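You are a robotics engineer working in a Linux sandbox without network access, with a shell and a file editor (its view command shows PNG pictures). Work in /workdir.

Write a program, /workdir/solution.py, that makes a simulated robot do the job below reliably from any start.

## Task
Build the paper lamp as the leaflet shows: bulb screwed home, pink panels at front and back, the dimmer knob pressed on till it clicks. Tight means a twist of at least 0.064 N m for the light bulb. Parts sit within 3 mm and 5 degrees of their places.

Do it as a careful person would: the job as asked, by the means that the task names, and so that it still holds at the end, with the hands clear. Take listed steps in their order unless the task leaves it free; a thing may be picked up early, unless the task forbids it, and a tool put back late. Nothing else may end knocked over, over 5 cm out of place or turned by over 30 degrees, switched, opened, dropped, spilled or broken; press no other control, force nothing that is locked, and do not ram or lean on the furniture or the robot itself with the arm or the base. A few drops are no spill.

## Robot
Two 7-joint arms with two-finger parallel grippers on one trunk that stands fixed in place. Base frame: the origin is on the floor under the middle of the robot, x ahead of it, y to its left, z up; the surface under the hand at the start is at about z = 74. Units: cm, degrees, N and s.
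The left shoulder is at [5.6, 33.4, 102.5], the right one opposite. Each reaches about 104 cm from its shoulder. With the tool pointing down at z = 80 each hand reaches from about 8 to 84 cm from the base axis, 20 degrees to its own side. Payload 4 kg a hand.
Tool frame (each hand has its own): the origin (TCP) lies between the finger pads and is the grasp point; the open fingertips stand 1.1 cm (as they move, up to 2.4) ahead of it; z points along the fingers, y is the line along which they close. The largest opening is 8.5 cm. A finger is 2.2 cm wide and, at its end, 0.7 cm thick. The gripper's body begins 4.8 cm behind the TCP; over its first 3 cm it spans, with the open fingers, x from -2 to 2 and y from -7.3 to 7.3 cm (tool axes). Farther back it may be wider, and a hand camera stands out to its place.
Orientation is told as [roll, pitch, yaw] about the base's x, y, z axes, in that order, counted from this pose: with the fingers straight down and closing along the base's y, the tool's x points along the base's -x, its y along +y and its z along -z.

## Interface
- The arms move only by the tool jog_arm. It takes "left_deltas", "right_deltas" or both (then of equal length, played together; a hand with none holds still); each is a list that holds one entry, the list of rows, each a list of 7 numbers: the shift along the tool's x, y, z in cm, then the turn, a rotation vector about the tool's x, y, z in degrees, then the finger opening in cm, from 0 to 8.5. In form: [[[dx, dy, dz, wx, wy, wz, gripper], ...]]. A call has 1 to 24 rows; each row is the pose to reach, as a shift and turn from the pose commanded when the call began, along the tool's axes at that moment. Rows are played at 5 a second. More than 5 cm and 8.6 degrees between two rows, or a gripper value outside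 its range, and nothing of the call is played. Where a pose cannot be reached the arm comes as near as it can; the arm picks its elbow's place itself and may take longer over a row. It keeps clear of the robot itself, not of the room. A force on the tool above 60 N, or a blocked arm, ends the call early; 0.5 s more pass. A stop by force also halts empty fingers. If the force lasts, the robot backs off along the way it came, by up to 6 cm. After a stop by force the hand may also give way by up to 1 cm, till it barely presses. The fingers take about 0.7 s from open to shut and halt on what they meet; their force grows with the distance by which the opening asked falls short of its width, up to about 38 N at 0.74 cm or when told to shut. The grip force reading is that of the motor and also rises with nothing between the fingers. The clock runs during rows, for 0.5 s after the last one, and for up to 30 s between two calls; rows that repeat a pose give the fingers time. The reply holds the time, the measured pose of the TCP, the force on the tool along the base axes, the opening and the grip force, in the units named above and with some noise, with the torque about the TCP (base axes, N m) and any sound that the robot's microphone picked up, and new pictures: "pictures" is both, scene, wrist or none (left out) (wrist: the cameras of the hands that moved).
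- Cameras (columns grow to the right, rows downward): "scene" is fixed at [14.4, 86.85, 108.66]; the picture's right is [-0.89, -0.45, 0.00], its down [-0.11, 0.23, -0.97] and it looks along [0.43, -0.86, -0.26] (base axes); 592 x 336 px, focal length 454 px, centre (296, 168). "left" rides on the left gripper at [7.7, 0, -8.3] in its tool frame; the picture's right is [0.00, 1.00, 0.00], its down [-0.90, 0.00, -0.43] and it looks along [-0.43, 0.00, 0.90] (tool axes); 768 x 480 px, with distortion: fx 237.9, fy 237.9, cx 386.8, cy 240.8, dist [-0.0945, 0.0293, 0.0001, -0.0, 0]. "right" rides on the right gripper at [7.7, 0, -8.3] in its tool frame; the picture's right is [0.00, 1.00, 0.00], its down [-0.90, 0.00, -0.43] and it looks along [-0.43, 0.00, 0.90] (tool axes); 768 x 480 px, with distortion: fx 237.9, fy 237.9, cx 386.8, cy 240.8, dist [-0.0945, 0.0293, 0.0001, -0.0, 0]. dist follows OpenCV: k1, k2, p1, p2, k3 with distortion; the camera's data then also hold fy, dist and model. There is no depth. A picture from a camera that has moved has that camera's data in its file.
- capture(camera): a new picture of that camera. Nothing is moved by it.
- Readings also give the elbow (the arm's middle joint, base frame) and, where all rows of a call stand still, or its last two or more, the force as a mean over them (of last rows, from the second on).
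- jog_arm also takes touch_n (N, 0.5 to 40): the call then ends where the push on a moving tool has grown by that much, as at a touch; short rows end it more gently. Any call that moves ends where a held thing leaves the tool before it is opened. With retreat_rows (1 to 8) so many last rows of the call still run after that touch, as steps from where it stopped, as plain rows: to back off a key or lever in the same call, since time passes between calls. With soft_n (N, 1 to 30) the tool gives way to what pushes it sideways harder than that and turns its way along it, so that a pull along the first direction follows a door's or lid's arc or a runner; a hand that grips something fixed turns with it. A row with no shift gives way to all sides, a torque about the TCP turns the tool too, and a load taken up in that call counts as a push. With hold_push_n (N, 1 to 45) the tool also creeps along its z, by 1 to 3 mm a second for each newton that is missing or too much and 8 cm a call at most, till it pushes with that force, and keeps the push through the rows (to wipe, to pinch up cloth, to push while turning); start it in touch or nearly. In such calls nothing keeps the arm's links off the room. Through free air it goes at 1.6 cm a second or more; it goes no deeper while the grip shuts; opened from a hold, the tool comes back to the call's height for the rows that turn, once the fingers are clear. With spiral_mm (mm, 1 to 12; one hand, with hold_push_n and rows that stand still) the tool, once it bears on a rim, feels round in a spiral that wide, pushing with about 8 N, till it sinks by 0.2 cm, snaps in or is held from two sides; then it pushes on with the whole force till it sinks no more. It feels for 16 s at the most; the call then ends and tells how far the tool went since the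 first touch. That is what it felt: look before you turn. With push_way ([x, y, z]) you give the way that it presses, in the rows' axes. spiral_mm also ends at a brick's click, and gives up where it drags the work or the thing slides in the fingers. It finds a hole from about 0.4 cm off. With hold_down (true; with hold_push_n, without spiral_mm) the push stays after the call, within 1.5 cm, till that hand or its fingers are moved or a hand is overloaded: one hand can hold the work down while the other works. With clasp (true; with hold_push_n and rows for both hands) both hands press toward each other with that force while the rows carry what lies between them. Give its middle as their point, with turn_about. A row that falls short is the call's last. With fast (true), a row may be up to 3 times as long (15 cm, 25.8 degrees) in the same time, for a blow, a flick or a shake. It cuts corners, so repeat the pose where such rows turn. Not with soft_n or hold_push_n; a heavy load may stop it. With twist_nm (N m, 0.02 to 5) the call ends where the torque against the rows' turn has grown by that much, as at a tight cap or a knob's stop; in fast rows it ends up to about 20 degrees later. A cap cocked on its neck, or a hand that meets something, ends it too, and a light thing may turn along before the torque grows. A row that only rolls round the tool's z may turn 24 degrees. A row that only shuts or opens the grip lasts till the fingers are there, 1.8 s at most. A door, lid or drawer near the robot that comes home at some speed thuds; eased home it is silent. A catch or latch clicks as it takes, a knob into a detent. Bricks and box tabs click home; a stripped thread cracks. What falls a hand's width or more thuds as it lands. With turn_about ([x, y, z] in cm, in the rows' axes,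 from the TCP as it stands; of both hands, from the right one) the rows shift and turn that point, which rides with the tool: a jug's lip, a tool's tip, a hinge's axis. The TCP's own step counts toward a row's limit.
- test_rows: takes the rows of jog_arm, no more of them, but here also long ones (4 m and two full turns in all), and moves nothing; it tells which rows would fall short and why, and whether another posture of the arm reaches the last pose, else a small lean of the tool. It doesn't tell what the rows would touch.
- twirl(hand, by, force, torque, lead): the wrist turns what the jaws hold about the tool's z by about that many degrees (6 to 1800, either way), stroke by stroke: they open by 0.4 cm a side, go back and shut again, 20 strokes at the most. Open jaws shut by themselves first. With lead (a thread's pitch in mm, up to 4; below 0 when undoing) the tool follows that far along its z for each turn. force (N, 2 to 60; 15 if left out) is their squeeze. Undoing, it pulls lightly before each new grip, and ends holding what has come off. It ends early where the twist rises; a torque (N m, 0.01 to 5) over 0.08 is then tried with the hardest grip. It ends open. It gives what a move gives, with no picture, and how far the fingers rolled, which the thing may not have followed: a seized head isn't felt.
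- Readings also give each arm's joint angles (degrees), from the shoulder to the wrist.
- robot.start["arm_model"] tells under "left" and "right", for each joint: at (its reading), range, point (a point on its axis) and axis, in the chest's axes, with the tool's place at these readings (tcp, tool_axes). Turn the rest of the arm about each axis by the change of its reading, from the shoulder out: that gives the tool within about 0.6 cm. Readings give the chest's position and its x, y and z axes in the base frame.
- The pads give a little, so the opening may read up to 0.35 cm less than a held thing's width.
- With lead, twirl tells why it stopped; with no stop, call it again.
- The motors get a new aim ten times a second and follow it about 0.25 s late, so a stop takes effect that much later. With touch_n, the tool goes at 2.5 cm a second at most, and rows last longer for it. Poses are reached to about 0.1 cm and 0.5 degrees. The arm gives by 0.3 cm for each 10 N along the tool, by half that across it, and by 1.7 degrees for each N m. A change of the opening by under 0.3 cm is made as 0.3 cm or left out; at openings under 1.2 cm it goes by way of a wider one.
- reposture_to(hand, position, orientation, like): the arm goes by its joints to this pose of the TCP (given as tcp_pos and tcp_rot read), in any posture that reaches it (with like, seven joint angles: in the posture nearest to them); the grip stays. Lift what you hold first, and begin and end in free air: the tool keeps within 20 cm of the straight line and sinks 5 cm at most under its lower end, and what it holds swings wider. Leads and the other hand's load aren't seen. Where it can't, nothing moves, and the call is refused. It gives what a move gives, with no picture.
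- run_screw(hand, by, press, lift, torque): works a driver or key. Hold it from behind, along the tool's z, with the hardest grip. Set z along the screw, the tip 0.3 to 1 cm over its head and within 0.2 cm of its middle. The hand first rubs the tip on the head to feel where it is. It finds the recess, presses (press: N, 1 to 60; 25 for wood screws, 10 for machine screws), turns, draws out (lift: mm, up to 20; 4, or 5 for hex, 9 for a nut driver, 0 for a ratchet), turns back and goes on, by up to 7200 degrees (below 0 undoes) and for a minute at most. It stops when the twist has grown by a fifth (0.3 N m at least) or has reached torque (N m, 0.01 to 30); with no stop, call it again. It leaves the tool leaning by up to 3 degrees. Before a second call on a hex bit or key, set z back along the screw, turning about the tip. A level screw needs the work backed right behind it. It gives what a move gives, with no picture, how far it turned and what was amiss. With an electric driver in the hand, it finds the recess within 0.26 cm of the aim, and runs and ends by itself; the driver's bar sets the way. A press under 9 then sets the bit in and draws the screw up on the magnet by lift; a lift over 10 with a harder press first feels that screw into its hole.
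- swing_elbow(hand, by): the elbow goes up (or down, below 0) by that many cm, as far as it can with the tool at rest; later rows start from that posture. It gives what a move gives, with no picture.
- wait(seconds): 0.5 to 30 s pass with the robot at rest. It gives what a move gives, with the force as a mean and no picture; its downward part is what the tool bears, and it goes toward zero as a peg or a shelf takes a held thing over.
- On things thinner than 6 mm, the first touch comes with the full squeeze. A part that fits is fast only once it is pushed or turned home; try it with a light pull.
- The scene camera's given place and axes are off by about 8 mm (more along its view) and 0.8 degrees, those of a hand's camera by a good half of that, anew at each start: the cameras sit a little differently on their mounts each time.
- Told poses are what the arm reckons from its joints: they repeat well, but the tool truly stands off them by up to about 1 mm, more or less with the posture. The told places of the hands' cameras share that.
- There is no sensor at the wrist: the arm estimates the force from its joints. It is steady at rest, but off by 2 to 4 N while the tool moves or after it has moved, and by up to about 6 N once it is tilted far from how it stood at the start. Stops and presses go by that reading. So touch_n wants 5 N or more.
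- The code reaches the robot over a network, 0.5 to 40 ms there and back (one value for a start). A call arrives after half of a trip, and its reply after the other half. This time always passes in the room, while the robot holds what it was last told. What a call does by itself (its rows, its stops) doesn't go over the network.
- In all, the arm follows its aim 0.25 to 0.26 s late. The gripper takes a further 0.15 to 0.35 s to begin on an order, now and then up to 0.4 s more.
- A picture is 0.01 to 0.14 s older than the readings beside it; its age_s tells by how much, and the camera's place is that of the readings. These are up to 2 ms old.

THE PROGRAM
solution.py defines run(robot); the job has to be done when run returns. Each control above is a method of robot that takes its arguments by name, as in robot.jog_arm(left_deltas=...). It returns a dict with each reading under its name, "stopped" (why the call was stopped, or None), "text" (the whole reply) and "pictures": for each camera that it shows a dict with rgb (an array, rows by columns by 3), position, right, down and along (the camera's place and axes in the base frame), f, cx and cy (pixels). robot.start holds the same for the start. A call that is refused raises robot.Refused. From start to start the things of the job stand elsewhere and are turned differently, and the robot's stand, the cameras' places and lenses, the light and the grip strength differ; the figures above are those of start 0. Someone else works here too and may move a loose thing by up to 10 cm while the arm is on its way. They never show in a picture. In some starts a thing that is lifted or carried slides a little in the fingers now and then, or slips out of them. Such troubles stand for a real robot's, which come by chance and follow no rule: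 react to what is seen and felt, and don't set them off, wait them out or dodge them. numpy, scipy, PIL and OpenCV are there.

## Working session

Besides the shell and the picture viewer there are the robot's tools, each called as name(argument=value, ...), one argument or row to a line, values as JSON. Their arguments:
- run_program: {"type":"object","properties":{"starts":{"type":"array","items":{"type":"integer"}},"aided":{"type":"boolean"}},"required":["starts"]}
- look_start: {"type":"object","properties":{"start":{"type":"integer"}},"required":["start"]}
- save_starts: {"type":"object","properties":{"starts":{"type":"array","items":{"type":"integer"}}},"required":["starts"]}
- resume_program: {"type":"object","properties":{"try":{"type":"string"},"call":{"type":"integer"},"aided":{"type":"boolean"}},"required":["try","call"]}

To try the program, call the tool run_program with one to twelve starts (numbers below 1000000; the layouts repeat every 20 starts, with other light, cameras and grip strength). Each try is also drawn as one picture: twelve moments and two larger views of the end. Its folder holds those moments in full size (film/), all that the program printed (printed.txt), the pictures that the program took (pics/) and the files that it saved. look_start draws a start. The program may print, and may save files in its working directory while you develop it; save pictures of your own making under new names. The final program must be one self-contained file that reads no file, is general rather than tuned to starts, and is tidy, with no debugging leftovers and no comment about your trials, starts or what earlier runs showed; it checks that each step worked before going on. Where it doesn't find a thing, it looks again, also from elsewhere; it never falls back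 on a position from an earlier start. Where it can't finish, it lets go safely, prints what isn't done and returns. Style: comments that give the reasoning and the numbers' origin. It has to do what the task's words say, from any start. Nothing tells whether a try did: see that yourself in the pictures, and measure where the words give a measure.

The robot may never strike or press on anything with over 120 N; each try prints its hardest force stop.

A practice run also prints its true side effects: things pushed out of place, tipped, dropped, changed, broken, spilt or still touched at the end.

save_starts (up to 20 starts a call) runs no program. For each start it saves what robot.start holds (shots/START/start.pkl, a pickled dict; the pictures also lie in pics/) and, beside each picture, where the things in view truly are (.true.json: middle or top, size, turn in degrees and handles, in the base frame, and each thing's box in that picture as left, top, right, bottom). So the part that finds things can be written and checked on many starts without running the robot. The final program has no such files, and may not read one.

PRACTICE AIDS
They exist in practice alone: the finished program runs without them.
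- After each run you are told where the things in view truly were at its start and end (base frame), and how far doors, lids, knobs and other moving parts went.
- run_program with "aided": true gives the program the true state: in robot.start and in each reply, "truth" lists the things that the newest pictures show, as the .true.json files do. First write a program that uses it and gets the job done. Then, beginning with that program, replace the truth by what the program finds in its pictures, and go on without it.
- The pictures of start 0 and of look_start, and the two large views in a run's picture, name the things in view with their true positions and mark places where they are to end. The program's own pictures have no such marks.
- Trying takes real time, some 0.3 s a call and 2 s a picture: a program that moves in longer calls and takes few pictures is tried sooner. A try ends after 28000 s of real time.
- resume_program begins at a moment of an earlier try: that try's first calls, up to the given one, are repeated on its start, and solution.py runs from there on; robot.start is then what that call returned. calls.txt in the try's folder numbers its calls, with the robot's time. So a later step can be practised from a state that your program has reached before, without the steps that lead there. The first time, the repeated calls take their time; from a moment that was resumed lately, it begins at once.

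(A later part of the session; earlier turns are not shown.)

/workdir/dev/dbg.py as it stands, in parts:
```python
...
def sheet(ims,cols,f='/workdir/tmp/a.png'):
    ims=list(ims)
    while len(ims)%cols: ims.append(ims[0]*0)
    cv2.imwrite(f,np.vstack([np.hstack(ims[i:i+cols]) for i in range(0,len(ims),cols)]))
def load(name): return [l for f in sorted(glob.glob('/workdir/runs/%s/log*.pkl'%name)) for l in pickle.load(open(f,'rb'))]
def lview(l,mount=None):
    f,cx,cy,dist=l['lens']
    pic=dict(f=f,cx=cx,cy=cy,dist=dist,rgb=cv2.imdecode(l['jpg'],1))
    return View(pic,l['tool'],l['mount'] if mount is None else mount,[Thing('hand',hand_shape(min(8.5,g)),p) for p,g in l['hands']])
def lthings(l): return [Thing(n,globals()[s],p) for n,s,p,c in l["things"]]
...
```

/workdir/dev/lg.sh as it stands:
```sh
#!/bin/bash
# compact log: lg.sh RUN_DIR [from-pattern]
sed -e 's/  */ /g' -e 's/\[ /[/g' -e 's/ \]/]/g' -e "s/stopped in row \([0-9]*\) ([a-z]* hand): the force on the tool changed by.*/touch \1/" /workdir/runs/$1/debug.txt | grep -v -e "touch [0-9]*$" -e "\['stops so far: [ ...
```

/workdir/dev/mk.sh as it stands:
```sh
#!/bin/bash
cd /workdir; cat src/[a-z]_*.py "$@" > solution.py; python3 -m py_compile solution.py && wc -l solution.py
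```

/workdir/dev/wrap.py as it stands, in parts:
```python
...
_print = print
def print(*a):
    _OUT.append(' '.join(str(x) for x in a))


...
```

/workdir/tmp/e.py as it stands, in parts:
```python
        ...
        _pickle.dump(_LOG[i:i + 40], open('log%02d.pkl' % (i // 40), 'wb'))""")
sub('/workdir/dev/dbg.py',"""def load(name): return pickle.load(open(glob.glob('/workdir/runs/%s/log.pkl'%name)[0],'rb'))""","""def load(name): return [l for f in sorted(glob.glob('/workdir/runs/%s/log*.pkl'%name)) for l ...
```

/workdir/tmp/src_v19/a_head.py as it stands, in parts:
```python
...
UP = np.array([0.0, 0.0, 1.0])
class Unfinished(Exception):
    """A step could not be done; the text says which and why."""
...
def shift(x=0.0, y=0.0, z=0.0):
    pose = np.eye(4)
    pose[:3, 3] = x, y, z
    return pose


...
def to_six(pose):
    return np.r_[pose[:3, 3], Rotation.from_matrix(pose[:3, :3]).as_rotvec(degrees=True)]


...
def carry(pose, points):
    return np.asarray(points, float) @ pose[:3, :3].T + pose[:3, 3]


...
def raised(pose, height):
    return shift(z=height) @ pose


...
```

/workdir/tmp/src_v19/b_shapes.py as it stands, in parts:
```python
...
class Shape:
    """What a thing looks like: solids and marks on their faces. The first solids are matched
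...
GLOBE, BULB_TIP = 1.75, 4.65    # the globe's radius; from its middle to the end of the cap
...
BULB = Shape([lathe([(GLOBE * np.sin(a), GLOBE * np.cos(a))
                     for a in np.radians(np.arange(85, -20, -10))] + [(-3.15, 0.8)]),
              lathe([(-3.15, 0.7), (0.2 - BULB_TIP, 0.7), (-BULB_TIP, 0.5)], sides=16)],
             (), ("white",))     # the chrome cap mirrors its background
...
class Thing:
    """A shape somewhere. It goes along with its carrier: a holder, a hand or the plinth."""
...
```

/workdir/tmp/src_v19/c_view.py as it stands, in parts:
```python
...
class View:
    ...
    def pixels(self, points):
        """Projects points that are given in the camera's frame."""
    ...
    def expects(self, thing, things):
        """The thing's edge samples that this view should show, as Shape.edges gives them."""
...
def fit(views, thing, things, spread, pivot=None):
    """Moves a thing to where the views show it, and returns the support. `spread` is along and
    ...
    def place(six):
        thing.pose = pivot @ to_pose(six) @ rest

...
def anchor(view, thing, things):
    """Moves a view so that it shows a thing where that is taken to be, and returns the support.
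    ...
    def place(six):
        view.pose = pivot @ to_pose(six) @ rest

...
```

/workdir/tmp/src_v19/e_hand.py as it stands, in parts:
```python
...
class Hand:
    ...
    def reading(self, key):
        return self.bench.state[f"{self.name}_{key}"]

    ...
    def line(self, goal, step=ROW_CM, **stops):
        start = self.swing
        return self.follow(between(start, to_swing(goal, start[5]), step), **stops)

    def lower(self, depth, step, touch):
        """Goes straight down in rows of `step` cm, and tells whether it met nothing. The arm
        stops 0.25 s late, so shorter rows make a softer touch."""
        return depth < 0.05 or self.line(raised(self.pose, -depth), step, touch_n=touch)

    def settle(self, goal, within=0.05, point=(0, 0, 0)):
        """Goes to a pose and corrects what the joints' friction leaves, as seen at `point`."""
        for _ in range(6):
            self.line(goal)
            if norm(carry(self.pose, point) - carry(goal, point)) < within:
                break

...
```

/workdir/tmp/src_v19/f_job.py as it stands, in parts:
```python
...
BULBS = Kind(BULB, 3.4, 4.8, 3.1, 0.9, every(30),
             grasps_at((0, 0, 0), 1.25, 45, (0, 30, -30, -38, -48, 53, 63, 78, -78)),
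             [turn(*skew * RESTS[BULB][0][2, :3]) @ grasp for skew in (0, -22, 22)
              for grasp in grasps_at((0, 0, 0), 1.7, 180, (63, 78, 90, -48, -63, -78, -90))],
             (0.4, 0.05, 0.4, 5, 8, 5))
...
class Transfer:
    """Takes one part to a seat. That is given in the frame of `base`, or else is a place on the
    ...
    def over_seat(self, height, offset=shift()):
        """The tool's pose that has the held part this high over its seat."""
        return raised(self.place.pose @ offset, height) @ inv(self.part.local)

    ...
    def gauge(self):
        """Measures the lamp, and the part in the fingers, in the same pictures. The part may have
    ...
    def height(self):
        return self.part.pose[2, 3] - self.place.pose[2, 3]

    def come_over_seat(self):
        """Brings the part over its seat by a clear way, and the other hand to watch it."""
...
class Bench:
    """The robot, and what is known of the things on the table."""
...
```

```bash
cd /workdir && cat > tmp/v.py <<'EOF'
exec(open('/workdir/dev/dbg.py').read())
FULL=Shape(BULB.solids,(),("white","white"))
def show(view,b,pl,zoom,label):
    im=cv2.resize(np.clip(255*(view.rgb[...,::-1]/255)**.7,0,255).astype(np.uint8),None,fx=zoom,fy=zoom,interpolation=cv2.INTER_CUBIC)
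    for t,c in ((Thing('b',FULL,b.pose),(0,0,255)),(pl,(255,0,0))):
        p=view.pixels(carry(inv(view.pose)@t.pose,view.expects(t,[b] if t is pl else [])[0]))
        for q in p: cv2.circle(im,(int((q[0]+.5)*zoom*16-8),int((q[1]+.5)*zoom*16-8)),20,c,-1,cv2.LINE_AA,4)
    c=(view.pixels(carry(inv(view.pose)@b.pose,(0,0,-2.8)))*zoom).astype(int)
    im=cv2.getRectSubPix(im,(500,500),tuple(map(float,c)))[::-1,::-1].copy()
    cv2.putText(im,str(label),(4,16),0,.55,(255,255,255),2)
    return im
ims=[]
for name in sys.argv[1:]:
    L=load(name)
    idx=[i for i,l in enumerate(L) if any(n=='bulb' and c==l['arm'] for n,s,p,c in l['things'])]
    i=idx[2]
    l=L[i];own=lview(l);sides=[lview(L[i+1]),lview(L[i+3])];T=lthings(l)
    pl=[t for t in T if t.name=='plinth'][0];b=[t for t in T if t.name=='bulb'][0]
    fit([own],pl,T,(0.5,0.5,0.1,0.2,0.2,1))
    for s in sides: anchor(s,pl,T)
    fit([own]+sides,b,T,BULBS.play,own.tool)
    print(name,to_six(inv(pl.pose)@b.pose),carry(inv(pl.pose)@b.pose,(0,0,-BULB_TIP)),(inv(own.tool)@b.pose)[:3,3])
    ims+=[show(own,b,pl,4,i),show(sides[0],b,pl,7,i+1),show(sides[1],b,pl,7,i+3)]
sheet(ims,3)
EOF
python3 tmp/v.py 024_start168 024_start161; sed -n 1,125p src/b_shapes.py | grep -n "" | sed -n 1,125p | cut -d: -f2- | head -125; sed -n 148,182p src/b_shapes.py
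```

```text
024_start168 [ 0.01  0.01  7.01 -0.32  0.14 -0.23] [-0.   -0.01  2.36] [ 0.04 -0.05  1.36]
024_start161 [-0.01  0.04  6.96  0.47  0.73 -1.37] [-0.07  0.08  2.31] [-0.05  0.03  1.39]
# --------------------------------------------------------------------------------- shapes

class Solid:
    """A convex body: its planes for casting rays, and samples along its edges."""

    def __init__(self, corners, spacing=0.5):
        hull = ConvexHull(corners)
        self.corners = hull.points[hull.vertices]
        self.low, self.high = hull.min_bound, hull.max_bound
        self.planes = np.unique(hull.equations.round(6), axis=0)
        face, slot = np.divmod(np.arange(3 * len(hull.simplices)), 3)
        other = hull.neighbors[face, slot]
        one, two = hull.equations[face, :3], hull.equations[other, :3]
        real = (face < other) & ((one * two).sum(1) < 0.9999)
        start = hull.points[hull.simplices[face, (slot + 1) % 3]][real]
        run = hull.points[hull.simplices[face, (slot + 2) % 3]][real] - start
        count = np.maximum(1, np.round(norm(run, axis=1) / spacing)).astype(int)
        edge = np.repeat(np.arange(len(count)), count)
        share = (np.arange(len(edge)) - (np.cumsum(count) - count)[edge] + 0.5) / count[edge]
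        self.points = start[edge] + run[edge] * share[:, None]
        self.tangents = unit(run)[edge]
        self.normals = one[real][edge], two[real][edge]

    def blocks(self, eye, points, reach=1.0):
        """Which rays from the eye meet the body within `reach` times the way to the points."""
        rate = (points - eye) @ self.planes[:, :3].T
        with np.errstate(divide="ignore", invalid="ignore"):
            when = -(self.planes[:, :3] @ eye + self.planes[:, 3]) / rate
        enter = np.where(rate < 0, when, 0.0).max(1, initial=0.0)
        return enter < np.where(rate >= 0, when, reach).min(1, initial=reach)

    def gap(self, points):
        """The points' distance from the body's bounding box; below zero inside it."""
        beyond = np.maximum(self.low - points, points - self.high)
        return norm(np.maximum(beyond, 0), axis=-1) + np.minimum(beyond.max(-1), 0)


def box(xs, ys, zs):
    return Solid(list(itertools.product(xs, ys, zs)))


def square_stack(profile):
    """A body of square section; the profile lists (height, half width)."""
    return Solid([(a * h, b * h, z) for z, h in profile for a in (-1, 1) for b in (-1, 1)])


def lathe(profile, x=0.0, sides=28):
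    """A body of revolution; the profile lists (height, radius)."""
    angles = np.arange(sides) * 2 * np.pi / sides
    return Solid([(x + r * np.cos(a), r * np.sin(a), z) for z, r in profile for a in angles], 0.3)


def line_mark(start, end, out, facing, darker=True, material="dark", spacing=0.5, margin=0.2):
    """Samples of an edge that shows within a face. `out` points from the material across the
    edge, where it may be known to get darker. Ends are left out, since blur rounds corners."""
    start, end = np.array(start, float), np.array(end, float)
    length = norm(end - start)
    places = np.linspace(margin, length - margin, max(2, int(length / spacing))) / length
    return [(start + (end - start) * t, unit(end - start), out, facing, darker, material)
            for t in places]


def rectangle_mark(x, y, z, half_x, half_y, hole, material, darker=True, shortest=0.0):
    """The rim of a hole or dark patch in a level face, or else the outline of that face."""
    marks = []
    for a, b in ((1, 0), (0, 1), (-1, 0), (0, -1)):
        middle = np.array([x + a * half_x, y + b * half_y, z])
        half = np.array([b * half_x, a * half_y, 0.0])
        if norm(half) > shortest:
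            out = np.array([a, b, 0.0]) * (-1 if hole else 1)
            marks += line_mark(middle - half, middle + half, out, UP, hole and darker, material,
                               0.3 if norm(half) < 1 else 0.7, 0.3)
    return marks


def circle_mark(z, radius, hole, material, darker=True):
    angles = np.arange(20) * np.pi / 10
    spokes = np.c_[np.cos(angles), np.sin(angles), 0 * angles]
    return [(radius * s + z * UP, np.cross(UP, s), -s if hole else s, UP, darker, material)
            for s in spokes]


class Shape:
    """What a thing looks like: solids and marks on their faces. The first solids are matched
    by their outline too, as many as `outlined` names materials for."""

    def __init__(self, solids, marks=(), outlined=()):
        self.solids, self.outlined = solids, outlined
        self.marks = [np.array(column) for column in zip(*marks)]
        self.corners = np.vstack([solid.corners for solid in solids])
        self.middle = (self.corners.min(0) + self.corners.max(0)) / 2
        self.radius = norm(self.corners - self.middle, axis=1).max()

    def blocks(self, eye, points, reach=1.0):
        return np.any([solid.blocks(eye, points, reach) for solid in self.solids], axis=0)

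    def gap(self, points):
        return np.min([solid.gap(points) for solid in self.solids], axis=0)

    def edges(self, eye):
        """The edge samples seen from `eye`: points, tangents, out, darker, material."""
        groups = []
        for solid, material in zip(self.solids, self.outlined):
            one, two = solid.normals
            sight = unit(eye - solid.points)
            rim = (one * sight).sum(1) * (two * sight).sum(1) < 0
            points, out = solid.points[rim], unit(one + two)[rim]
            free = ~self.blocks(eye, points + 0.04 * out)
            groups.append((points[free], solid.tangents[rim][free], out[free],
                           np.zeros(free.sum(), bool), np.full(free.sum(), material)))
        if self.marks:
            points, tangents, out, facing, darker, material = self.marks
            free = (facing * unit(eye - points)).sum(1) > 0.2
            free &= ~self.blocks(eye, points + 0.03 * facing)
            groups.append([column[free] for column in (points, tangents, out, darker, material)])
        return [np.concatenate(column) for column in zip(*groups)]


# The kit's sizes were measured in calibrated close-ups of its parts.
CORNERS = ((1, -1), (1, 1), (-1, -1), (-1, 1))      # back before front, right before left
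POST_PITCH = 5.2        # the posts stand this far from the socket, along both axes
POST_BODY, TENON = 14.0, 1.6
PLINTH_THICK, SOCKET_TOP, SHAFT_X, SHAFT_TOP = 2.6, 1.8, -9.2, 1.4
PANEL_HALF, PANEL_HIGH = 4.65, 13.9
FRAME_THICK, LID_LIP, KNOB_HIGH = 1.2, 0.6, 1.7


def lid_slots():
    """The two rings of dark slots on the lid."""
    return [mark for distance, half in ((2.16, 1.6), (3.17, 2.6))
            for a, b in ((1, 0), (0, 1), (-1, 0), (0, -1))
            for mark in rectangle_mark(a * distance, b * distance, 0.4, 0.15 if a else half,
                                       0.15 if b else half, True, "light", shortest=0.5)]


# Origins: plinth, the socket's axis on the top face, x to the back; post, its lower shoulder;
# panel, the middle of its lower edge; frame and knob, the underside; lid, the underside of its
# plate; bulb, the globe's middle, z away from the cap; holder and rack, the top face;
# leaflet, the middle of its foot.
PLINTH = Shape([box((-11.5, 7.5), (-7.5, 7.5), (-PLINTH_THICK, 0)),
                lathe([(0, 1.4), (SOCKET_TOP, 1.4)], sides=12),
                lathe([(0, 0.3), (SHAFT_TOP, 0.3)], SHAFT_X, 6)],
               rectangle_mark(-2, 0, 0, 9.5, 7.5, False, "dark") + corner_holes(0, 0.5)
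               + circle_mark(SOCKET_TOP, 1.4, False, "white")
               + circle_mark(SOCKET_TOP, 0.85, True, "white"))
POST = Shape([square_stack([(0, 1), (POST_BODY, 1)]),
              square_stack([(-TENON, 0.3), (0.25 - TENON, 0.45),
                            (POST_BODY + TENON - 0.25, 0.45), (POST_BODY + TENON, 0.3)])],
             groove_marks(), ("dark", "dark"))
PANEL = Shape([box((-PANEL_HALF, PANEL_HALF), (-0.2, 0.2), (0, PANEL_HIGH))], (), ("light",))
FRAME = Shape([box(*pair, (0, FRAME_THICK)) for rail in ((4, 6.6), (-6.6, -4))
               for pair in ((rail, (-6.6, 6.6)), ((-6.6, 6.6), rail))],
              rectangle_mark(0, 0, FRAME_THICK, 6.6, 6.6, False, "dark")
              + rectangle_mark(0, 0, FRAME_THICK, 4, 4, True, "dark", darker=False)
              + corner_holes(FRAME_THICK, 0.55))
LID = Shape([square_stack([(0, 4.5), (0.4, 4.5)]), square_stack([(-LID_LIP, 3.9), (0, 3.9)]),
             lathe([(0.4, 0.8), (1.9, 1.15), (2.7, 1.15)], sides=10)],
            rectangle_mark(0, 0, 0.4, 4.5, 4.5, False, "light") + lid_slots())
BULB = Shape([lathe([(GLOBE * np.sin(a), GLOBE * np.cos(a))
                     for a in np.radians(np.arange(85, -20, -10))] + [(-3.15, 0.8)]),
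```

View /workdir/tmp/a.png

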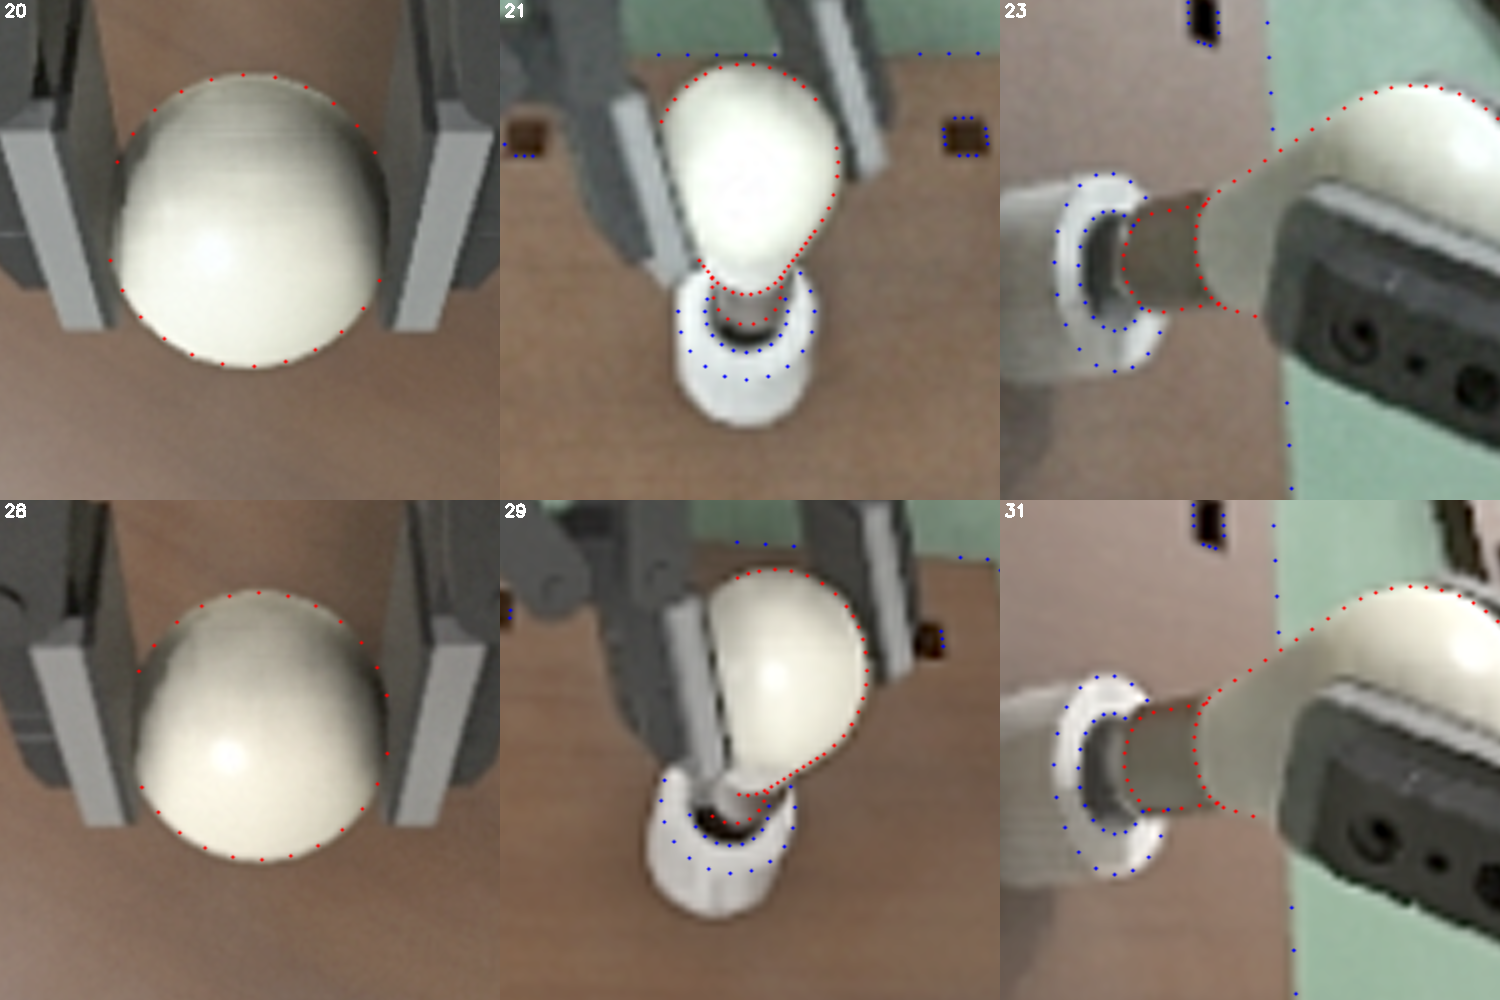

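```bash
cd /workdir && sed -n 105,116p runs/024_start168/calls.txt | cut -c1-400; grep -n -m1 -A14 "peck" runs/024_start168/debug.txt | cut -c1-260; echo; for d in runs/01[5-9]_* runs/02[012]_*; do [ -f $d/debug.txt ] && { echo -n "$(basename $d) "; W=140 dev/lg.sh $(basename $d) | sed -n '/== bulb/,/twirl/p' | grep -e sunk | awk '{printf "%s ", $3}'; W=200 dev/lg.sh $(basename $d) | sed -n '/== bulb/,/twirl/p' | grep "plan [lr]" | tail -1 | sed 's/\[[^]]*\]//'; }; done
```

```text
105 136.3 s capture
106 137.3 s wait
107 137.3 s capture
108 138.3 s jog_arm
109 140.4 s jog_arm
110 141.9 s jog_arm
111 142.6 s jog_arm
112 143.6 s wait
113 143.7 s capture
114 144.7 s wait
115 144.7 s capture
116 145.5 s jog_arm
47:  peck [ 0.    0.01  1.45 -0.18  0.05 -0.17] [1.4, 0.2, -1.0]
48-   [109 140s jog_arm] ["stopped in row 8 (left hand): the force on the tool changed by as much as was asked; the commanded pose now lies on the row's line, as far along as the tool got"]
49-   [110 142s jog_arm] ["stopped in row 5 (left hand): the force on the tool changed by as much as was asked; the commanded pose now lies on the row's line, as far along as the tool got"]
50-    sunk False 0.67 [2.0, 0.7, 1.0]
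51-   look 24 left call 113 t 143.6 [ 48.6   0.4  84.7 -16.6  26.9  29.3] q [  0  68 -59  64  24  80 104] [ 76. 118.] elbow 119
52-   look 25 right call 115 t 144.7 [  42.   -14.8   92.    61.3   10.9 -179.9] q [-39  49 -41 111 -37  54  34] [53. 33.] elbow 130
53-  lamp 0.79 0.72 [47.95 -0.12 76.55  0.04 -0.11 -0.18]
54-   look 26 left call 121 t 152.3 [ 48.6   0.4  84.7 -16.6  26.9  29.3] q [  0  68 -59  64  24  80 104] [ 76. 118.] elbow 119
55-   look 27 right call 123 t 153.4 [ 38.4  -2.  106.8 -12.1 -33.  -60.3] q [ 32  21 -48  94  51  83  28] [91. 23.] elbow 142
56-  lamp 0.80 0.97 [47.95 -0.12 76.55  0.04 -0.1  -0.17]
57-  gauge 0.91 [-0.   -0.03  0.03 -1.78 -0.4  -1.07] off [ 0.04  0.05  1.46  1.83  0.74 -0.2 ]
58-  peck [ 0.   -0.02  1.5   0.26 -0.12  0.21] [2.3, 0.1, 0.2]
59-   [125 157s jog_arm] ["stopped in row 9 (left hand): the force on the tool changed by as much as was asked; the commanded pose now lies on the row's line, as far along as the tool got"]
60-   [126 158s jog_arm] ["stopped in row 5 (left hand): the force on the tool changed by as much as was asked; the commanded pose now lies on the row's line, as far along as the tool got"]
61-    sunk False 0.72 [1.0, 0.6, 0.5]

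015_start21 015_start22 015_start25 015_start26 015_start27 015_start29 015_start30 015_start31 015_start35 015_start36 015_start37 015_start38 016_start42 016_start48 016_start49 016_start56 017_start100 017_start101 017_start103 017_start104 017_start106 017_start108 017_start110 017_start113 018_start0 0.19  plan right  [57.45 -5.06 83.16 -0.06 -30.1 -180.07] grasp [-0.6 0. 1.1 173.9 -0. 46.6]
018_start100 0.71 0.15  plan right  [57.33 -5.05 83.14 -0.04 -30.06 -180.14] grasp [-0.6 0. 1.1 173.9 -0. 46.6]
018_start101 0.12  plan left  [48.54 -4.76 83.19 -14.96 26. 29.92] grasp [-0.6 0. 1.1 173.9 -0. 46.6]
018_start104 0.13  plan right  [52.21 -4.88 83.1 0.12 -29.95 0.3] grasp [-0.6 0. 1.1 0. 150. 0.]
018_start27 0.16  plan right  [52.25 -0.13 83.19 -0.07 -29.98 -180.11] grasp [-0.6 0. 1.1 173.9 -0. 46.6]
019_start121 0.90 0.89 0.82 0.94 0.89 0.96 0.77 0.91 0.04  plan left  [48.54 -4.64 83.15 -15.13 25.92 30.27] grasp [-0.6 0. 1.1 173.9 -0. 46.6]
019_start123 0.14  plan right  [53.5 -10.28 83.15 14.74 26.13 -209.43] grasp [0.6 -0. 1.1 -173.9 0. 46.6]
019_start127 0.12  plan right  [53.39 -0.93 82.8 45.87 26.52 -59.92] grasp [-1. 0. 0.8 161.1 -0. 80.3]
019_start132 019_start134 0.15  plan left  [57.01 -0.03 83.01 0.6 -48. 0.72] grasp [-0.9 0. 0.8 0. 132. 0.]
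019_start138 0.15  plan right  [56.97 -0.05 82.9 0.08 -48. 0.1] grasp [-0.9 0. 0.8 0. 132. 0.]
020_start100 020_start134 020_start56 021_start142 0.10  plan right  [48.81 -5.55 82.88 23.99 41.58 -209.98] grasp [0.8 -0.5 0.8 -149. 39.9 66.3]
021_start143 0.10  plan right  [53.34 -10.3 83.16 15.15 25.89 -210.34] grasp [0.5 -0.3 1.1 -161.1 43.2 43.2]
021_start145 0.16  plan right  [52.29 -10.04 83.18 -0.06 -30. -180.12] grasp [-0.6 0. 1.1 173.9 -0. 46.6]
021_start146 0.06  plan right  [48.69 -15.38 82.85 24.2 41.45 -210.28] grasp [0.8 -0.5 0.8 -149. 39.9 66.3]
021_start147 0.11  plan left  [52.15 0.02 83.11 -0.11 -30.04 179.69] grasp [-0.6 0. 1.1 173.9 -0. 46.6]
021_start149 0.11  plan left  [48.05 0.18 83.12 -14.81 26.11 29.42] grasp [0.5 0.3 1.1 39. -145.5 10.4]
021_start150 0.11  plan left  [53.39 0.85 82.81 -45.86 26.57 59.91] grasp [0.5 0.9 0.8 65.3 -113.1 32.5]
021_start151 0.12  plan right  [57.4 -10.15 83.2 -0.17 -30.03 -180.37] grasp [-0.6 0. 1.1 173.9 -0. 46.6]
021_start152 0.90 0.12  plan right  [52.26 -4.77 83.21 0.33 -30.06 -179.25] grasp [-0.6 0. 1.1 173.9 -0. 46.6]
021_start153 0.10  plan right  [51.95 -5.02 83.02 -0.04 -48. -0.05] grasp [-0.9 0. 0.8 0. 132. 0.]
021_start154 0.56 0.15  plan right  [56.93 -0.01 82.92 -0.11 -48.09 -0.13] grasp [-0.9 0. 0.8 0. 132. 0.]
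021_start159 0.03  plan right  [48.77 -5.49 82.89 23.75 41.71 -209.66] grasp [0.8 -0.5 0.8 -149. 39.9 66.3]
022_start143 0.13  plan right  [53.62 -10.32 82.86 14.88 26.05 -209.73] grasp [0.5 -0.3 1.1 -161.1 43.2 43.2]
022_start147 0.85 0.07  plan left  [52.14 0.04 83.17 -0.08 -30.03 179.75] grasp [-0.6 0. 1.1 173.9 -0. 46.6]
022_start160 0.15  plan right  [56.75 -4.76 83.06 0.58 -47.95 0.79] grasp [-0.9 0. 0.8 0. 132. 0.]
022_start167 0.61 0.72 0.96 0.92 0.62 0.95 0.89 0.94 0.09  plan left  [52.39 0.08 82.83 0.21 -30.03 180.05] grasp [-0.6 0. 1.1 173.9 -0. 46.6]
```

```bash
cd /workdir && cat > dev/win2.py <<'EOF'


def _insert(self):
    hand, entry = self.hand, self.kind.entry
    self.come_over_seat()
    self.gauge()
    hand.settle(self.over_seat(entry + 0.5), point=self.part.local[:3, 3])
    tip = lambda: carry(inv(self.place.pose) @ self.part.pose, (0, 0, -BULB_TIP)) + BULB_TIP * UP
    for axis in (0, 1):
        for d in (0, 0.07, -0.07, 0.14, -0.14, 0.21, -0.21, 0.3, -0.3):
            t0 = tip()
            self.gauge()
            moved = tip() - t0
            o = [0, 0]
            o[axis] = d
            hand.settle(self.over_seat(entry + 0.5, shift(*o)), point=carry(self.part.local, (0, 0, -BULB_TIP)))
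            a = tip()
            free = hand.lower(self.height() - 0.35, 0.15, 6)
            _print('SCAN', axis, d, 'regauge', moved, 'from', a, 'to', tip(), free, hand.reading('force'))
            hand.line(raised(hand.pose, entry + 0.6 - self.height()), 1.0)
    raise Unfinished('scan')


Transfer.insert = _insert
Bench.withdraw = lambda self: None
EOF
dev/mk.sh dev/wrap.py dev/win2.py
```

```text
1909 solution.py
```

run_program(
  starts=[168,161,177],
  aided=true,
)

```text
start 168: the program ran to its end; ended at 436 s after 401 calls; force stops 0; side effects: an bulb is still touched; picture: runs/025_start168/film.png
truly, at the start (base frame, cm): grooved post middle [56.1, 33.4, 83.2], turned -79.0 degrees; grooved post middle [57.1, 28.3, 83.2], turned -79.0 degrees; grooved post middle [58.2, 23.2, 83.2], turned -79.0 degrees; grooved post middle [59.2, 18.1, 83.2], turned -79.0 degrees; pink lamp panel middle [57.5, -22.0, 81.5], turned 7.0 degrees; white lamp panel middle [58.1, -26.9, 81.5], turned 7.0 degrees; pink lamp panel middle [58.7, -31.5, 81.5], turned 7.0 degrees; white lamp panel middle [59.4, -36.4, 81.5], turned 7.0 degrees; top frame middle [31.4, 24.0, 74.6], turned -24.0 degrees; lamp lid middle [32.0, 40.9, 75.6], turned -57.0 degrees; light bulb middle [46.1, 16.3, 75.4], turned -131.0 degrees; dimmer knob middle [38.8, -17.9, 74.8], turned -170.0 degrees; lamp plinth middle [45.9, 0.0, 76.2], turned -90.0 degrees; post holder middle [58.2, 23.1, 75.1], turned -79.0 degrees
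truly, at the end (base frame, cm): grooved post middle [56.1, 33.4, 83.2], turned -79.0 degrees; grooved post middle [57.1, 28.3, 83.2], turned -79.0 degrees; grooved post middle [58.2, 23.2, 83.2], turned -79.0 degrees; grooved post middle [59.2, 18.1, 83.2], turned -79.0 degrees; pink lamp panel middle [57.5, -22.0, 81.5], turned 7.0 degrees; white lamp panel middle [58.1, -26.9, 81.5], turned 7.0 degrees; pink lamp panel middle [58.7, -31.5, 81.5], turned 7.0 degrees; white lamp panel middle [59.4, -36.4, 81.5], turned 7.0 degrees; top frame middle [31.4, 24.0, 74.6], turned -24.0 degrees; lamp lid middle [32.0, 40.9, 75.6], turned -57.0 degrees; light bulb middle [47.9, -0.4, 82.2], turned 21.0 degrees; dimmer knob middle [38.8, -17.9, 74.8], turned -170.0 degrees; lamp plinth middle [45.9, 0.0, 76.2], turned -90.0 degrees; post holder middle [58.2, 23.1, 75.1], turned -79.0 degrees; lamp leaflet middle [79.3, 8.5, 87.3], turned -86.0 degrees; panel holder middle [58.4, -29.2, 75.3], turned -83.0 degrees
SCAN 0 0 regauge [0.03 0.04 0.09] from [0.02 0.01 1.43] to [0.03 0.06 0.27] True [2.0, 0.8, 1.2]
SCAN 0 0.07 regauge [-0.01  0.27 -0.04] from [0.04 0.01 1.37] to [0.02 0.14 0.7 ] False [1.4, 2.4, 2.8]
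SCAN 0 -0.07 regauge [-0.05  0.03 -0.02] from [ 0.03 -0.02  1.43] to [-0.06  0.06  0.79] False [1.4, 1.4, 1.6]
SCAN 0 0.14 regauge [-0.05 -0.07  0.01] from [ 0.16 -0.01  1.42] to [0.07 0.08 0.76] False [1.5, 0.2, 1.1]
SCAN 0 -0.14 regauge [ 0.03  0.1  -0.04] from [-0.16  0.01  1.44] to [-0.1   0.08  0.76] False [1.4, 0.8, 1.1]
SCAN 0 0.21 regauge [ 0.06 -0.05 -0.02] from [ 0.23 -0.04  1.42] to [ 0.24 -0.02  0.96] False [1.5, 1.0, 1.4]
SCAN 0 -0.21 regauge [-0.02 -0.01 -0.02] from [-0.24 -0.    1.37] to [-0.1   0.12  0.66] False [2.0, 2.2, 1.2]
SCAN 0 0.3 regauge [ 0.14 -0.18 -0.  ] from [0.34 0.01 1.37] to [ 0.22 -0.01  0.79] False [-0.2, 0.8, 1.8]
SCAN 0 -0.3 regauge [ 0.03 -0.1  -0.04] from [-0.29  0.01  1.4 ] to [-0.21 -0.04  0.24] True [3.6, 0.9, 1.0]
SCAN 1 0 regauge [ 0.08  0.36 -0.03] from [ 0.03 -0.    1.37] to [0.02 0.   0.88] False [2.6, 0.4, 0.5]
SCAN 1 0.07 regauge [ 0.2  -0.29 -0.  ] from [-0.02  0.08  1.37] to [-0.    0.05  0.42] True [1.5, 0.9, 1.5]
SCAN 1 -0.07 regauge [-0.05  0.15 -0.02] from [-0.02 -0.06  1.4 ] to [-0.01  0.09  0.63] False [1.0, 0.5, 0.4]
SCAN 1 0.14 regauge [ 0.06 -0.13 -0.03] from [-0.02  0.14  1.44] to [0.04 0.07 0.34] True [2.3, -2.3, -0.4]
SCAN 1 -0.14 regauge [-0.12  0.23 -0.  ] from [ 0.01 -0.11  1.33] to [ 0.08 -0.16  0.93] False [2.1, 0.6, 1.1]
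SCAN 1 0.21 regauge [ 0.08  0.11 -0.01] from [0.01 0.22 1.36] to [-0.03  0.29  0.34] True [1.4, 1.1, 0.9]
SCAN 1 -0.21 regauge [-0.04 -0.01 -0.01] from [-0.03 -0.2   1.43] to [-0.03 -0.23  0.93] False [1.4, 0.2, 1.4]
SCAN 1 0.3 regauge [ 0.02 -0.06 -0.06] from [-0.01  0.26  1.41] to [0.01 0.22 0.33] True [2.3, 0.1, 0.1]
SCAN 1 -0.3 regauge [-0.04  0.05 -0.03] from [-0.02 -0.29  1.42] to [-0.01 -0.29  0.98] False [1.9, 0.8, 1.1]
Stopped: scan. Not done: bulb, knob, posts, white panels, pink panels, top frame, lid.
calls 401 pictures 92 real 456 cpu 42

start 161: the program ran to its end; ended at 482 s after 446 calls; force stops 0; side effects: an bulb is still touched; picture: runs/025_start161/film.png
truly, at the start (base frame, cm): grooved post middle [59.3, 33.3, 83.2], turned -80.0 degrees; grooved post middle [60.1, 28.2, 83.2], turned -80.0 degrees; grooved post middle [61.0, 23.0, 83.2], turned -80.0 degrees; grooved post middle [61.9, 17.9, 83.2], turned -80.0 degrees; pink lamp panel middle [60.0, -29.8, 81.5], turned -30.0 degrees; white lamp panel middle [57.5, -34.1, 81.5], turned -30.0 degrees; pink lamp panel middle [55.1, -38.1, 81.5], turned -30.0 degrees; white lamp panel middle [52.6, -42.4, 81.5], turned -30.0 degrees; top frame middle [33.9, 19.9, 74.6], turned -72.0 degrees; lamp lid middle [40.4, 38.8, 75.6], turned 24.0 degrees; light bulb middle [50.1, 9.1, 75.4], turned -134.0 degrees; dimmer knob middle [33.4, -18.1, 74.8], turned 54.0 degrees; lamp plinth middle [45.9, -5.0, 76.2], turned -90.0 degrees; lamp leaflet middle [80.3, -1.2, 87.3], turned -95.0 degrees; post holder middle [61.0, 22.9, 75.1], turned -80.0 degrees; panel holder middle [56.3, -36.1, 75.3], turned -120.0 degrees
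truly, at the end (base frame, cm): grooved post middle [59.3, 33.3, 83.2], turned -80.0 degrees; grooved post middle [60.1, 28.2, 83.2], turned -80.0 degrees; grooved post middle [61.0, 23.0, 83.2], turned -80.0 degrees; grooved post middle [61.9, 17.9, 83.2], turned -80.0 degrees; pink lamp panel middle [60.0, -29.8, 81.5], turned -30.0 degrees; white lamp panel middle [57.5, -34.1, 81.5], turned -30.0 degrees; pink lamp panel middle [55.1, -38.1, 81.5], turned -30.0 degrees; white lamp panel middle [52.6, -42.4, 81.5], turned -30.0 degrees; top frame middle [33.9, 19.9, 74.6], turned -72.0 degrees; lamp lid middle [40.4, 38.8, 75.6], turned 24.0 degrees; light bulb middle [47.9, -5.4, 82.1], turned 20.0 degrees; dimmer knob middle [33.4, -18.1, 74.8], turned 54.0 degrees; lamp plinth middle [45.9, -5.0, 76.2], turned -90.0 degrees; lamp leaflet middle [80.3, -1.2, 87.3], turned -95.0 degrees; post holder middle [61.0, 22.9, 75.1], turned -80.0 degrees; panel holder middle [56.3, -36.1, 75.3], turned -120.0 degrees
SCAN 0 0 regauge [ 0.06  0.05 -0.01] from [-0.02  0.03  1.41] to [0.04 0.18 0.73] False [1.0, -1.1, 2.4]
SCAN 0 0.07 regauge [-0.04 -0.07 -0.01] from [ 0.08 -0.02  1.36] to [0.13 0.1  0.8 ] False [1.0, -0.5, 1.3]
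SCAN 0 -0.07 regauge [-0.01  0.03 -0.01] from [-0.04 -0.02  1.4 ] to [-0.08  0.19  0.67] False [1.2, 1.3, 0.9]
SCAN 0 0.14 regauge [-0.04  0.01 -0.01] from [0.14 0.02 1.42] to [ 0.15 -0.    0.95] False [1.3, -0.6, 0.0]
SCAN 0 -0.14 regauge [ 0.09  0.01 -0.06] from [-0.13 -0.04  1.42] to [-0.04  0.2   0.71] False [0.8, -3.8, 0.3]
SCAN 0 0.21 regauge [-0.07 -0.07  0.11] from [0.22 0.04 1.25] to [0.28 0.05 0.94] False [0.0, -1.3, 0.0]
SCAN 0 -0.21 regauge [0.04 0.07 0.01] from [-0.18 -0.03  1.42] to [-0.2  -0.03  0.91] False [2.3, -2.3, 0.4]
SCAN 0 0.3 regauge [-0.01  0.01 -0.03] from [0.23 0.09 1.41] to [0.3  0.01 0.95] False [2.9, -3.1, -0.4]
SCAN 0 -0.3 regauge [ 0.01 -0.01 -0.01] from [-0.26 -0.01  1.4 ] to [-0.26 -0.01  0.93] False [1.3, -2.0, 3.1]
SCAN 1 0 regauge [ 0.03  0.05 -0.  ] from [-0.08 -0.04  1.39] to [-0.07 -0.02  0.93] False [3.3, -1.7, 2.0]
SCAN 1 0.07 regauge [-0.03 -0.04 -0.06] from [-0.02  0.08  1.42] to [-0.04  0.24  0.63] True [0.1, 2.0, 3.4]
SCAN 1 -0.07 regauge [-0.   -0.04  0.04] from [ 0.06 -0.11  1.35] to [ 0.03 -0.1   0.93] False [2.3, -2.0, 0.1]
SCAN 1 0.14 regauge [ 0.05  0.04 -0.02] from [-0.03  0.17  1.46] to [-0.03  0.3   0.6 ] False [2.6, -2.8, 1.0]
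SCAN 1 -0.14 regauge [ 0.    0.   -0.01] from [-0.01 -0.18  1.41] to [-0.04 -0.16  0.94] False [0.6, -1.9, 1.0]
SCAN 1 0.21 regauge [-0.01 -0.02 -0.02] from [-0.02  0.22  1.44] to [-0.03  0.27  0.6 ] False [1.7, -0.1, 0.8]
SCAN 1 -0.21 regauge [-0.04  0.04 -0.03] from [ 0.06 -0.18  1.52] to [ 0.   -0.13  0.92] False [2.8, -0.9, -0.6]
SCAN 1 0.3 regauge [-0.07 -0.01  0.04] from [-0.    0.36  1.39] to [-0.04  0.36  0.24] True [2.0, -2.1, 2.5]
SCAN 1 -0.3 regauge [-0.03  0.05 -0.09] from [ 0.05 -0.3   1.4 ] to [ 0.01 -0.29  0.94] False [0.9, -1.1, 0.6]
Stopped: scan. Not done: bulb, knob, posts, white panels, pink panels, top frame, lid.
calls 446 pictures 100 real 512 cpu 46

start 177: the program ran to its end; ended at 450 s after 416 calls; force stops 0; side effects: an bulb is still touched; picture: runs/025_start177/film.png
truly, at the start (base frame, cm): grooved post middle [56.6, 30.7, 83.2], turned -85.0 degrees; grooved post middle [57.0, 25.5, 83.2], turned -85.0 degrees; grooved post middle [57.4, 20.3, 83.2], turned -85.0 degrees; grooved post middle [57.8, 15.1, 83.2], turned -85.0 degrees; pink lamp panel middle [60.2, -26.1, 81.5], turned 8.0 degrees; white lamp panel middle [60.9, -31.0, 81.5], turned 8.0 degrees; pink lamp panel middle [61.5, -35.6, 81.5], turned 8.0 degrees; white lamp panel middle [62.2, -40.5, 81.5], turned 8.0 degrees; top frame middle [37.9, 10.2, 74.6], turned -103.0 degrees; lamp lid middle [70.2, 17.5, 75.6], turned 130.0 degrees; light bulb middle [53.2, 2.1, 75.4], turned -45.0 degrees; dimmer knob middle [35.6, -27.4, 74.8], turned 62.0 degrees; post holder middle [57.4, 20.2, 75.1], turned -85.0 degrees; lamp plinth middle [50.9, -10.0, 76.2], turned -90.0 degrees; panel holder middle [61.2, -33.3, 75.3], turned -82.0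 degrees; lamp leaflet middle [83.8, -18.3, 87.3], turned -94.0 degrees
truly, at the end (base frame, cm): grooved post middle [56.6, 30.7, 83.2], turned -85.0 degrees; grooved post middle [57.0, 25.5, 83.2], turned -85.0 degrees; grooved post middle [57.4, 20.3, 83.2], turned -85.0 degrees; grooved post middle [57.8, 15.1, 83.2], turned -85.0 degrees; pink lamp panel middle [60.2, -26.1, 81.5], turned 8.0 degrees; white lamp panel middle [60.9, -31.0, 81.5], turned 8.0 degrees; pink lamp panel middle [61.5, -35.6, 81.5], turned 8.0 degrees; white lamp panel middle [62.2, -40.5, 81.5], turned 8.0 degrees; top frame middle [37.9, 10.2, 74.6], turned -103.0 degrees; lamp lid middle [70.2, 17.5, 75.6], turned 130.0 degrees; light bulb middle [52.8, -10.4, 82.2], turned 141.0 degrees; dimmer knob middle [35.6, -27.4, 74.8], turned 62.0 degrees; lamp plinth middle [50.9, -10.1, 76.2], turned -90.0 degrees; panel holder middle [61.2, -33.3, 75.3], turned -82.0 degrees; post holder middle [57.4, 20.2, 75.1], turned -85.0 degrees; lamp leaflet middle [83.8, -18.3, 87.3], turned -94.0 degrees
SCAN 0 0 regauge [-0.08  0.06  0.01] from [0.04 0.01 1.38] to [0.04 0.   0.73] False [-0.1, -0.6, -1.3]
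SCAN 0 0.07 regauge [-0.18  0.23 -0.1 ] from [ 0.02 -0.03  1.45] to [ 0.06 -0.03  0.92] False [-0.5, -1.9, 0.2]
SCAN 0 -0.07 regauge [ 0.15 -0.21  0.06] from [-0.1   0.02  1.38] to [-0.08  0.03  0.37] True [0.9, 0.1, -1.7]
SCAN 0 0.14 regauge [-0.    0.06  0.01] from [ 0.13 -0.02  1.4 ] to [0.13 0.06 0.34] True [-1.7, -0.2, -0.9]
SCAN 0 -0.14 regauge [-0.21  0.15 -0.1 ] from [-0.14 -0.    1.39] to [-0.13  0.04  0.31] True [1.6, 0.5, -2.4]
SCAN 0 0.21 regauge [-0.04  0.2  -0.09] from [0.2  0.05 1.4 ] to [0.21 0.   0.95] False [-1.8, -1.3, -1.5]
SCAN 0 -0.21 regauge [ 0.04 -0.12 -0.02] from [-0.31 -0.03  1.31] to [-0.13  0.05  0.69] True [-0.3, 1.3, 3.3]
SCAN 0 0.3 regauge [0.17 0.   0.04] from [0.32 0.04 1.4 ] to [0.27 0.12 0.84] False [-3.6, -0.9, -2.8]
SCAN 0 -0.3 regauge [-0.33  0.19 -0.09] from [-0.33  0.01  1.38] to [-0.24 -0.04  0.75] False [-1.9, 0.7, -1.2]
SCAN 1 0 regauge [ 0.12  0.13 -0.06] from [ 0.05 -0.04  1.42] to [0.02 0.07 0.29] True [-1.9, 0.2, -1.2]
SCAN 1 0.07 regauge [-0.15  0.19 -0.02] from [-0.09 -0.01  1.31] to [-0.14  0.04  0.35] True [-1.8, -2.8, -1.0]
SCAN 1 -0.07 regauge [-0.08  0.14 -0.06] from [-0.03 -0.06  1.37] to [-0.01  0.03  0.7 ] False [-0.9, -0.8, -1.9]
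SCAN 1 0.14 regauge [-0.11  0.21 -0.  ] from [0.02 0.17 1.37] to [-0.04  0.18  0.33] True [-2.6, -1.8, 0.9]
SCAN 1 -0.14 regauge [-0.05 -0.04 -0.06] from [ 0.04 -0.13  1.42] to [ 0.03 -0.1   0.77] False [-1.7, -2.2, -1.1]
SCAN 1 0.21 regauge [-0.09  0.22 -0.07] from [-0.04  0.26  1.33] to [-0.04  0.22  0.38] True [-1.7, -1.3, -1.5]
SCAN 1 -0.21 regauge [-0.03 -0.07 -0.01] from [ 0.02 -0.2   1.39] to [-0.   -0.17  0.89] False [-1.6, -1.1, 0.6]
SCAN 1 0.3 regauge [-0.01  0.04  0.01] from [-0.02  0.34  1.37] to [-0.08  0.26  0.28] True [-3.8, -1.9, -1.7]
SCAN 1 -0.3 regauge [ 0.02 -0.18 -0.03] from [-0.05 -0.34  1.43] to [-0.03 -0.25  0.91] False [-2.1, -2.1, -0.1]
Stopped: scan. Not done: bulb, knob, posts, white panels, pink panels, top frame, lid.
calls 416 pictures 92 real 489 cpu 53
```

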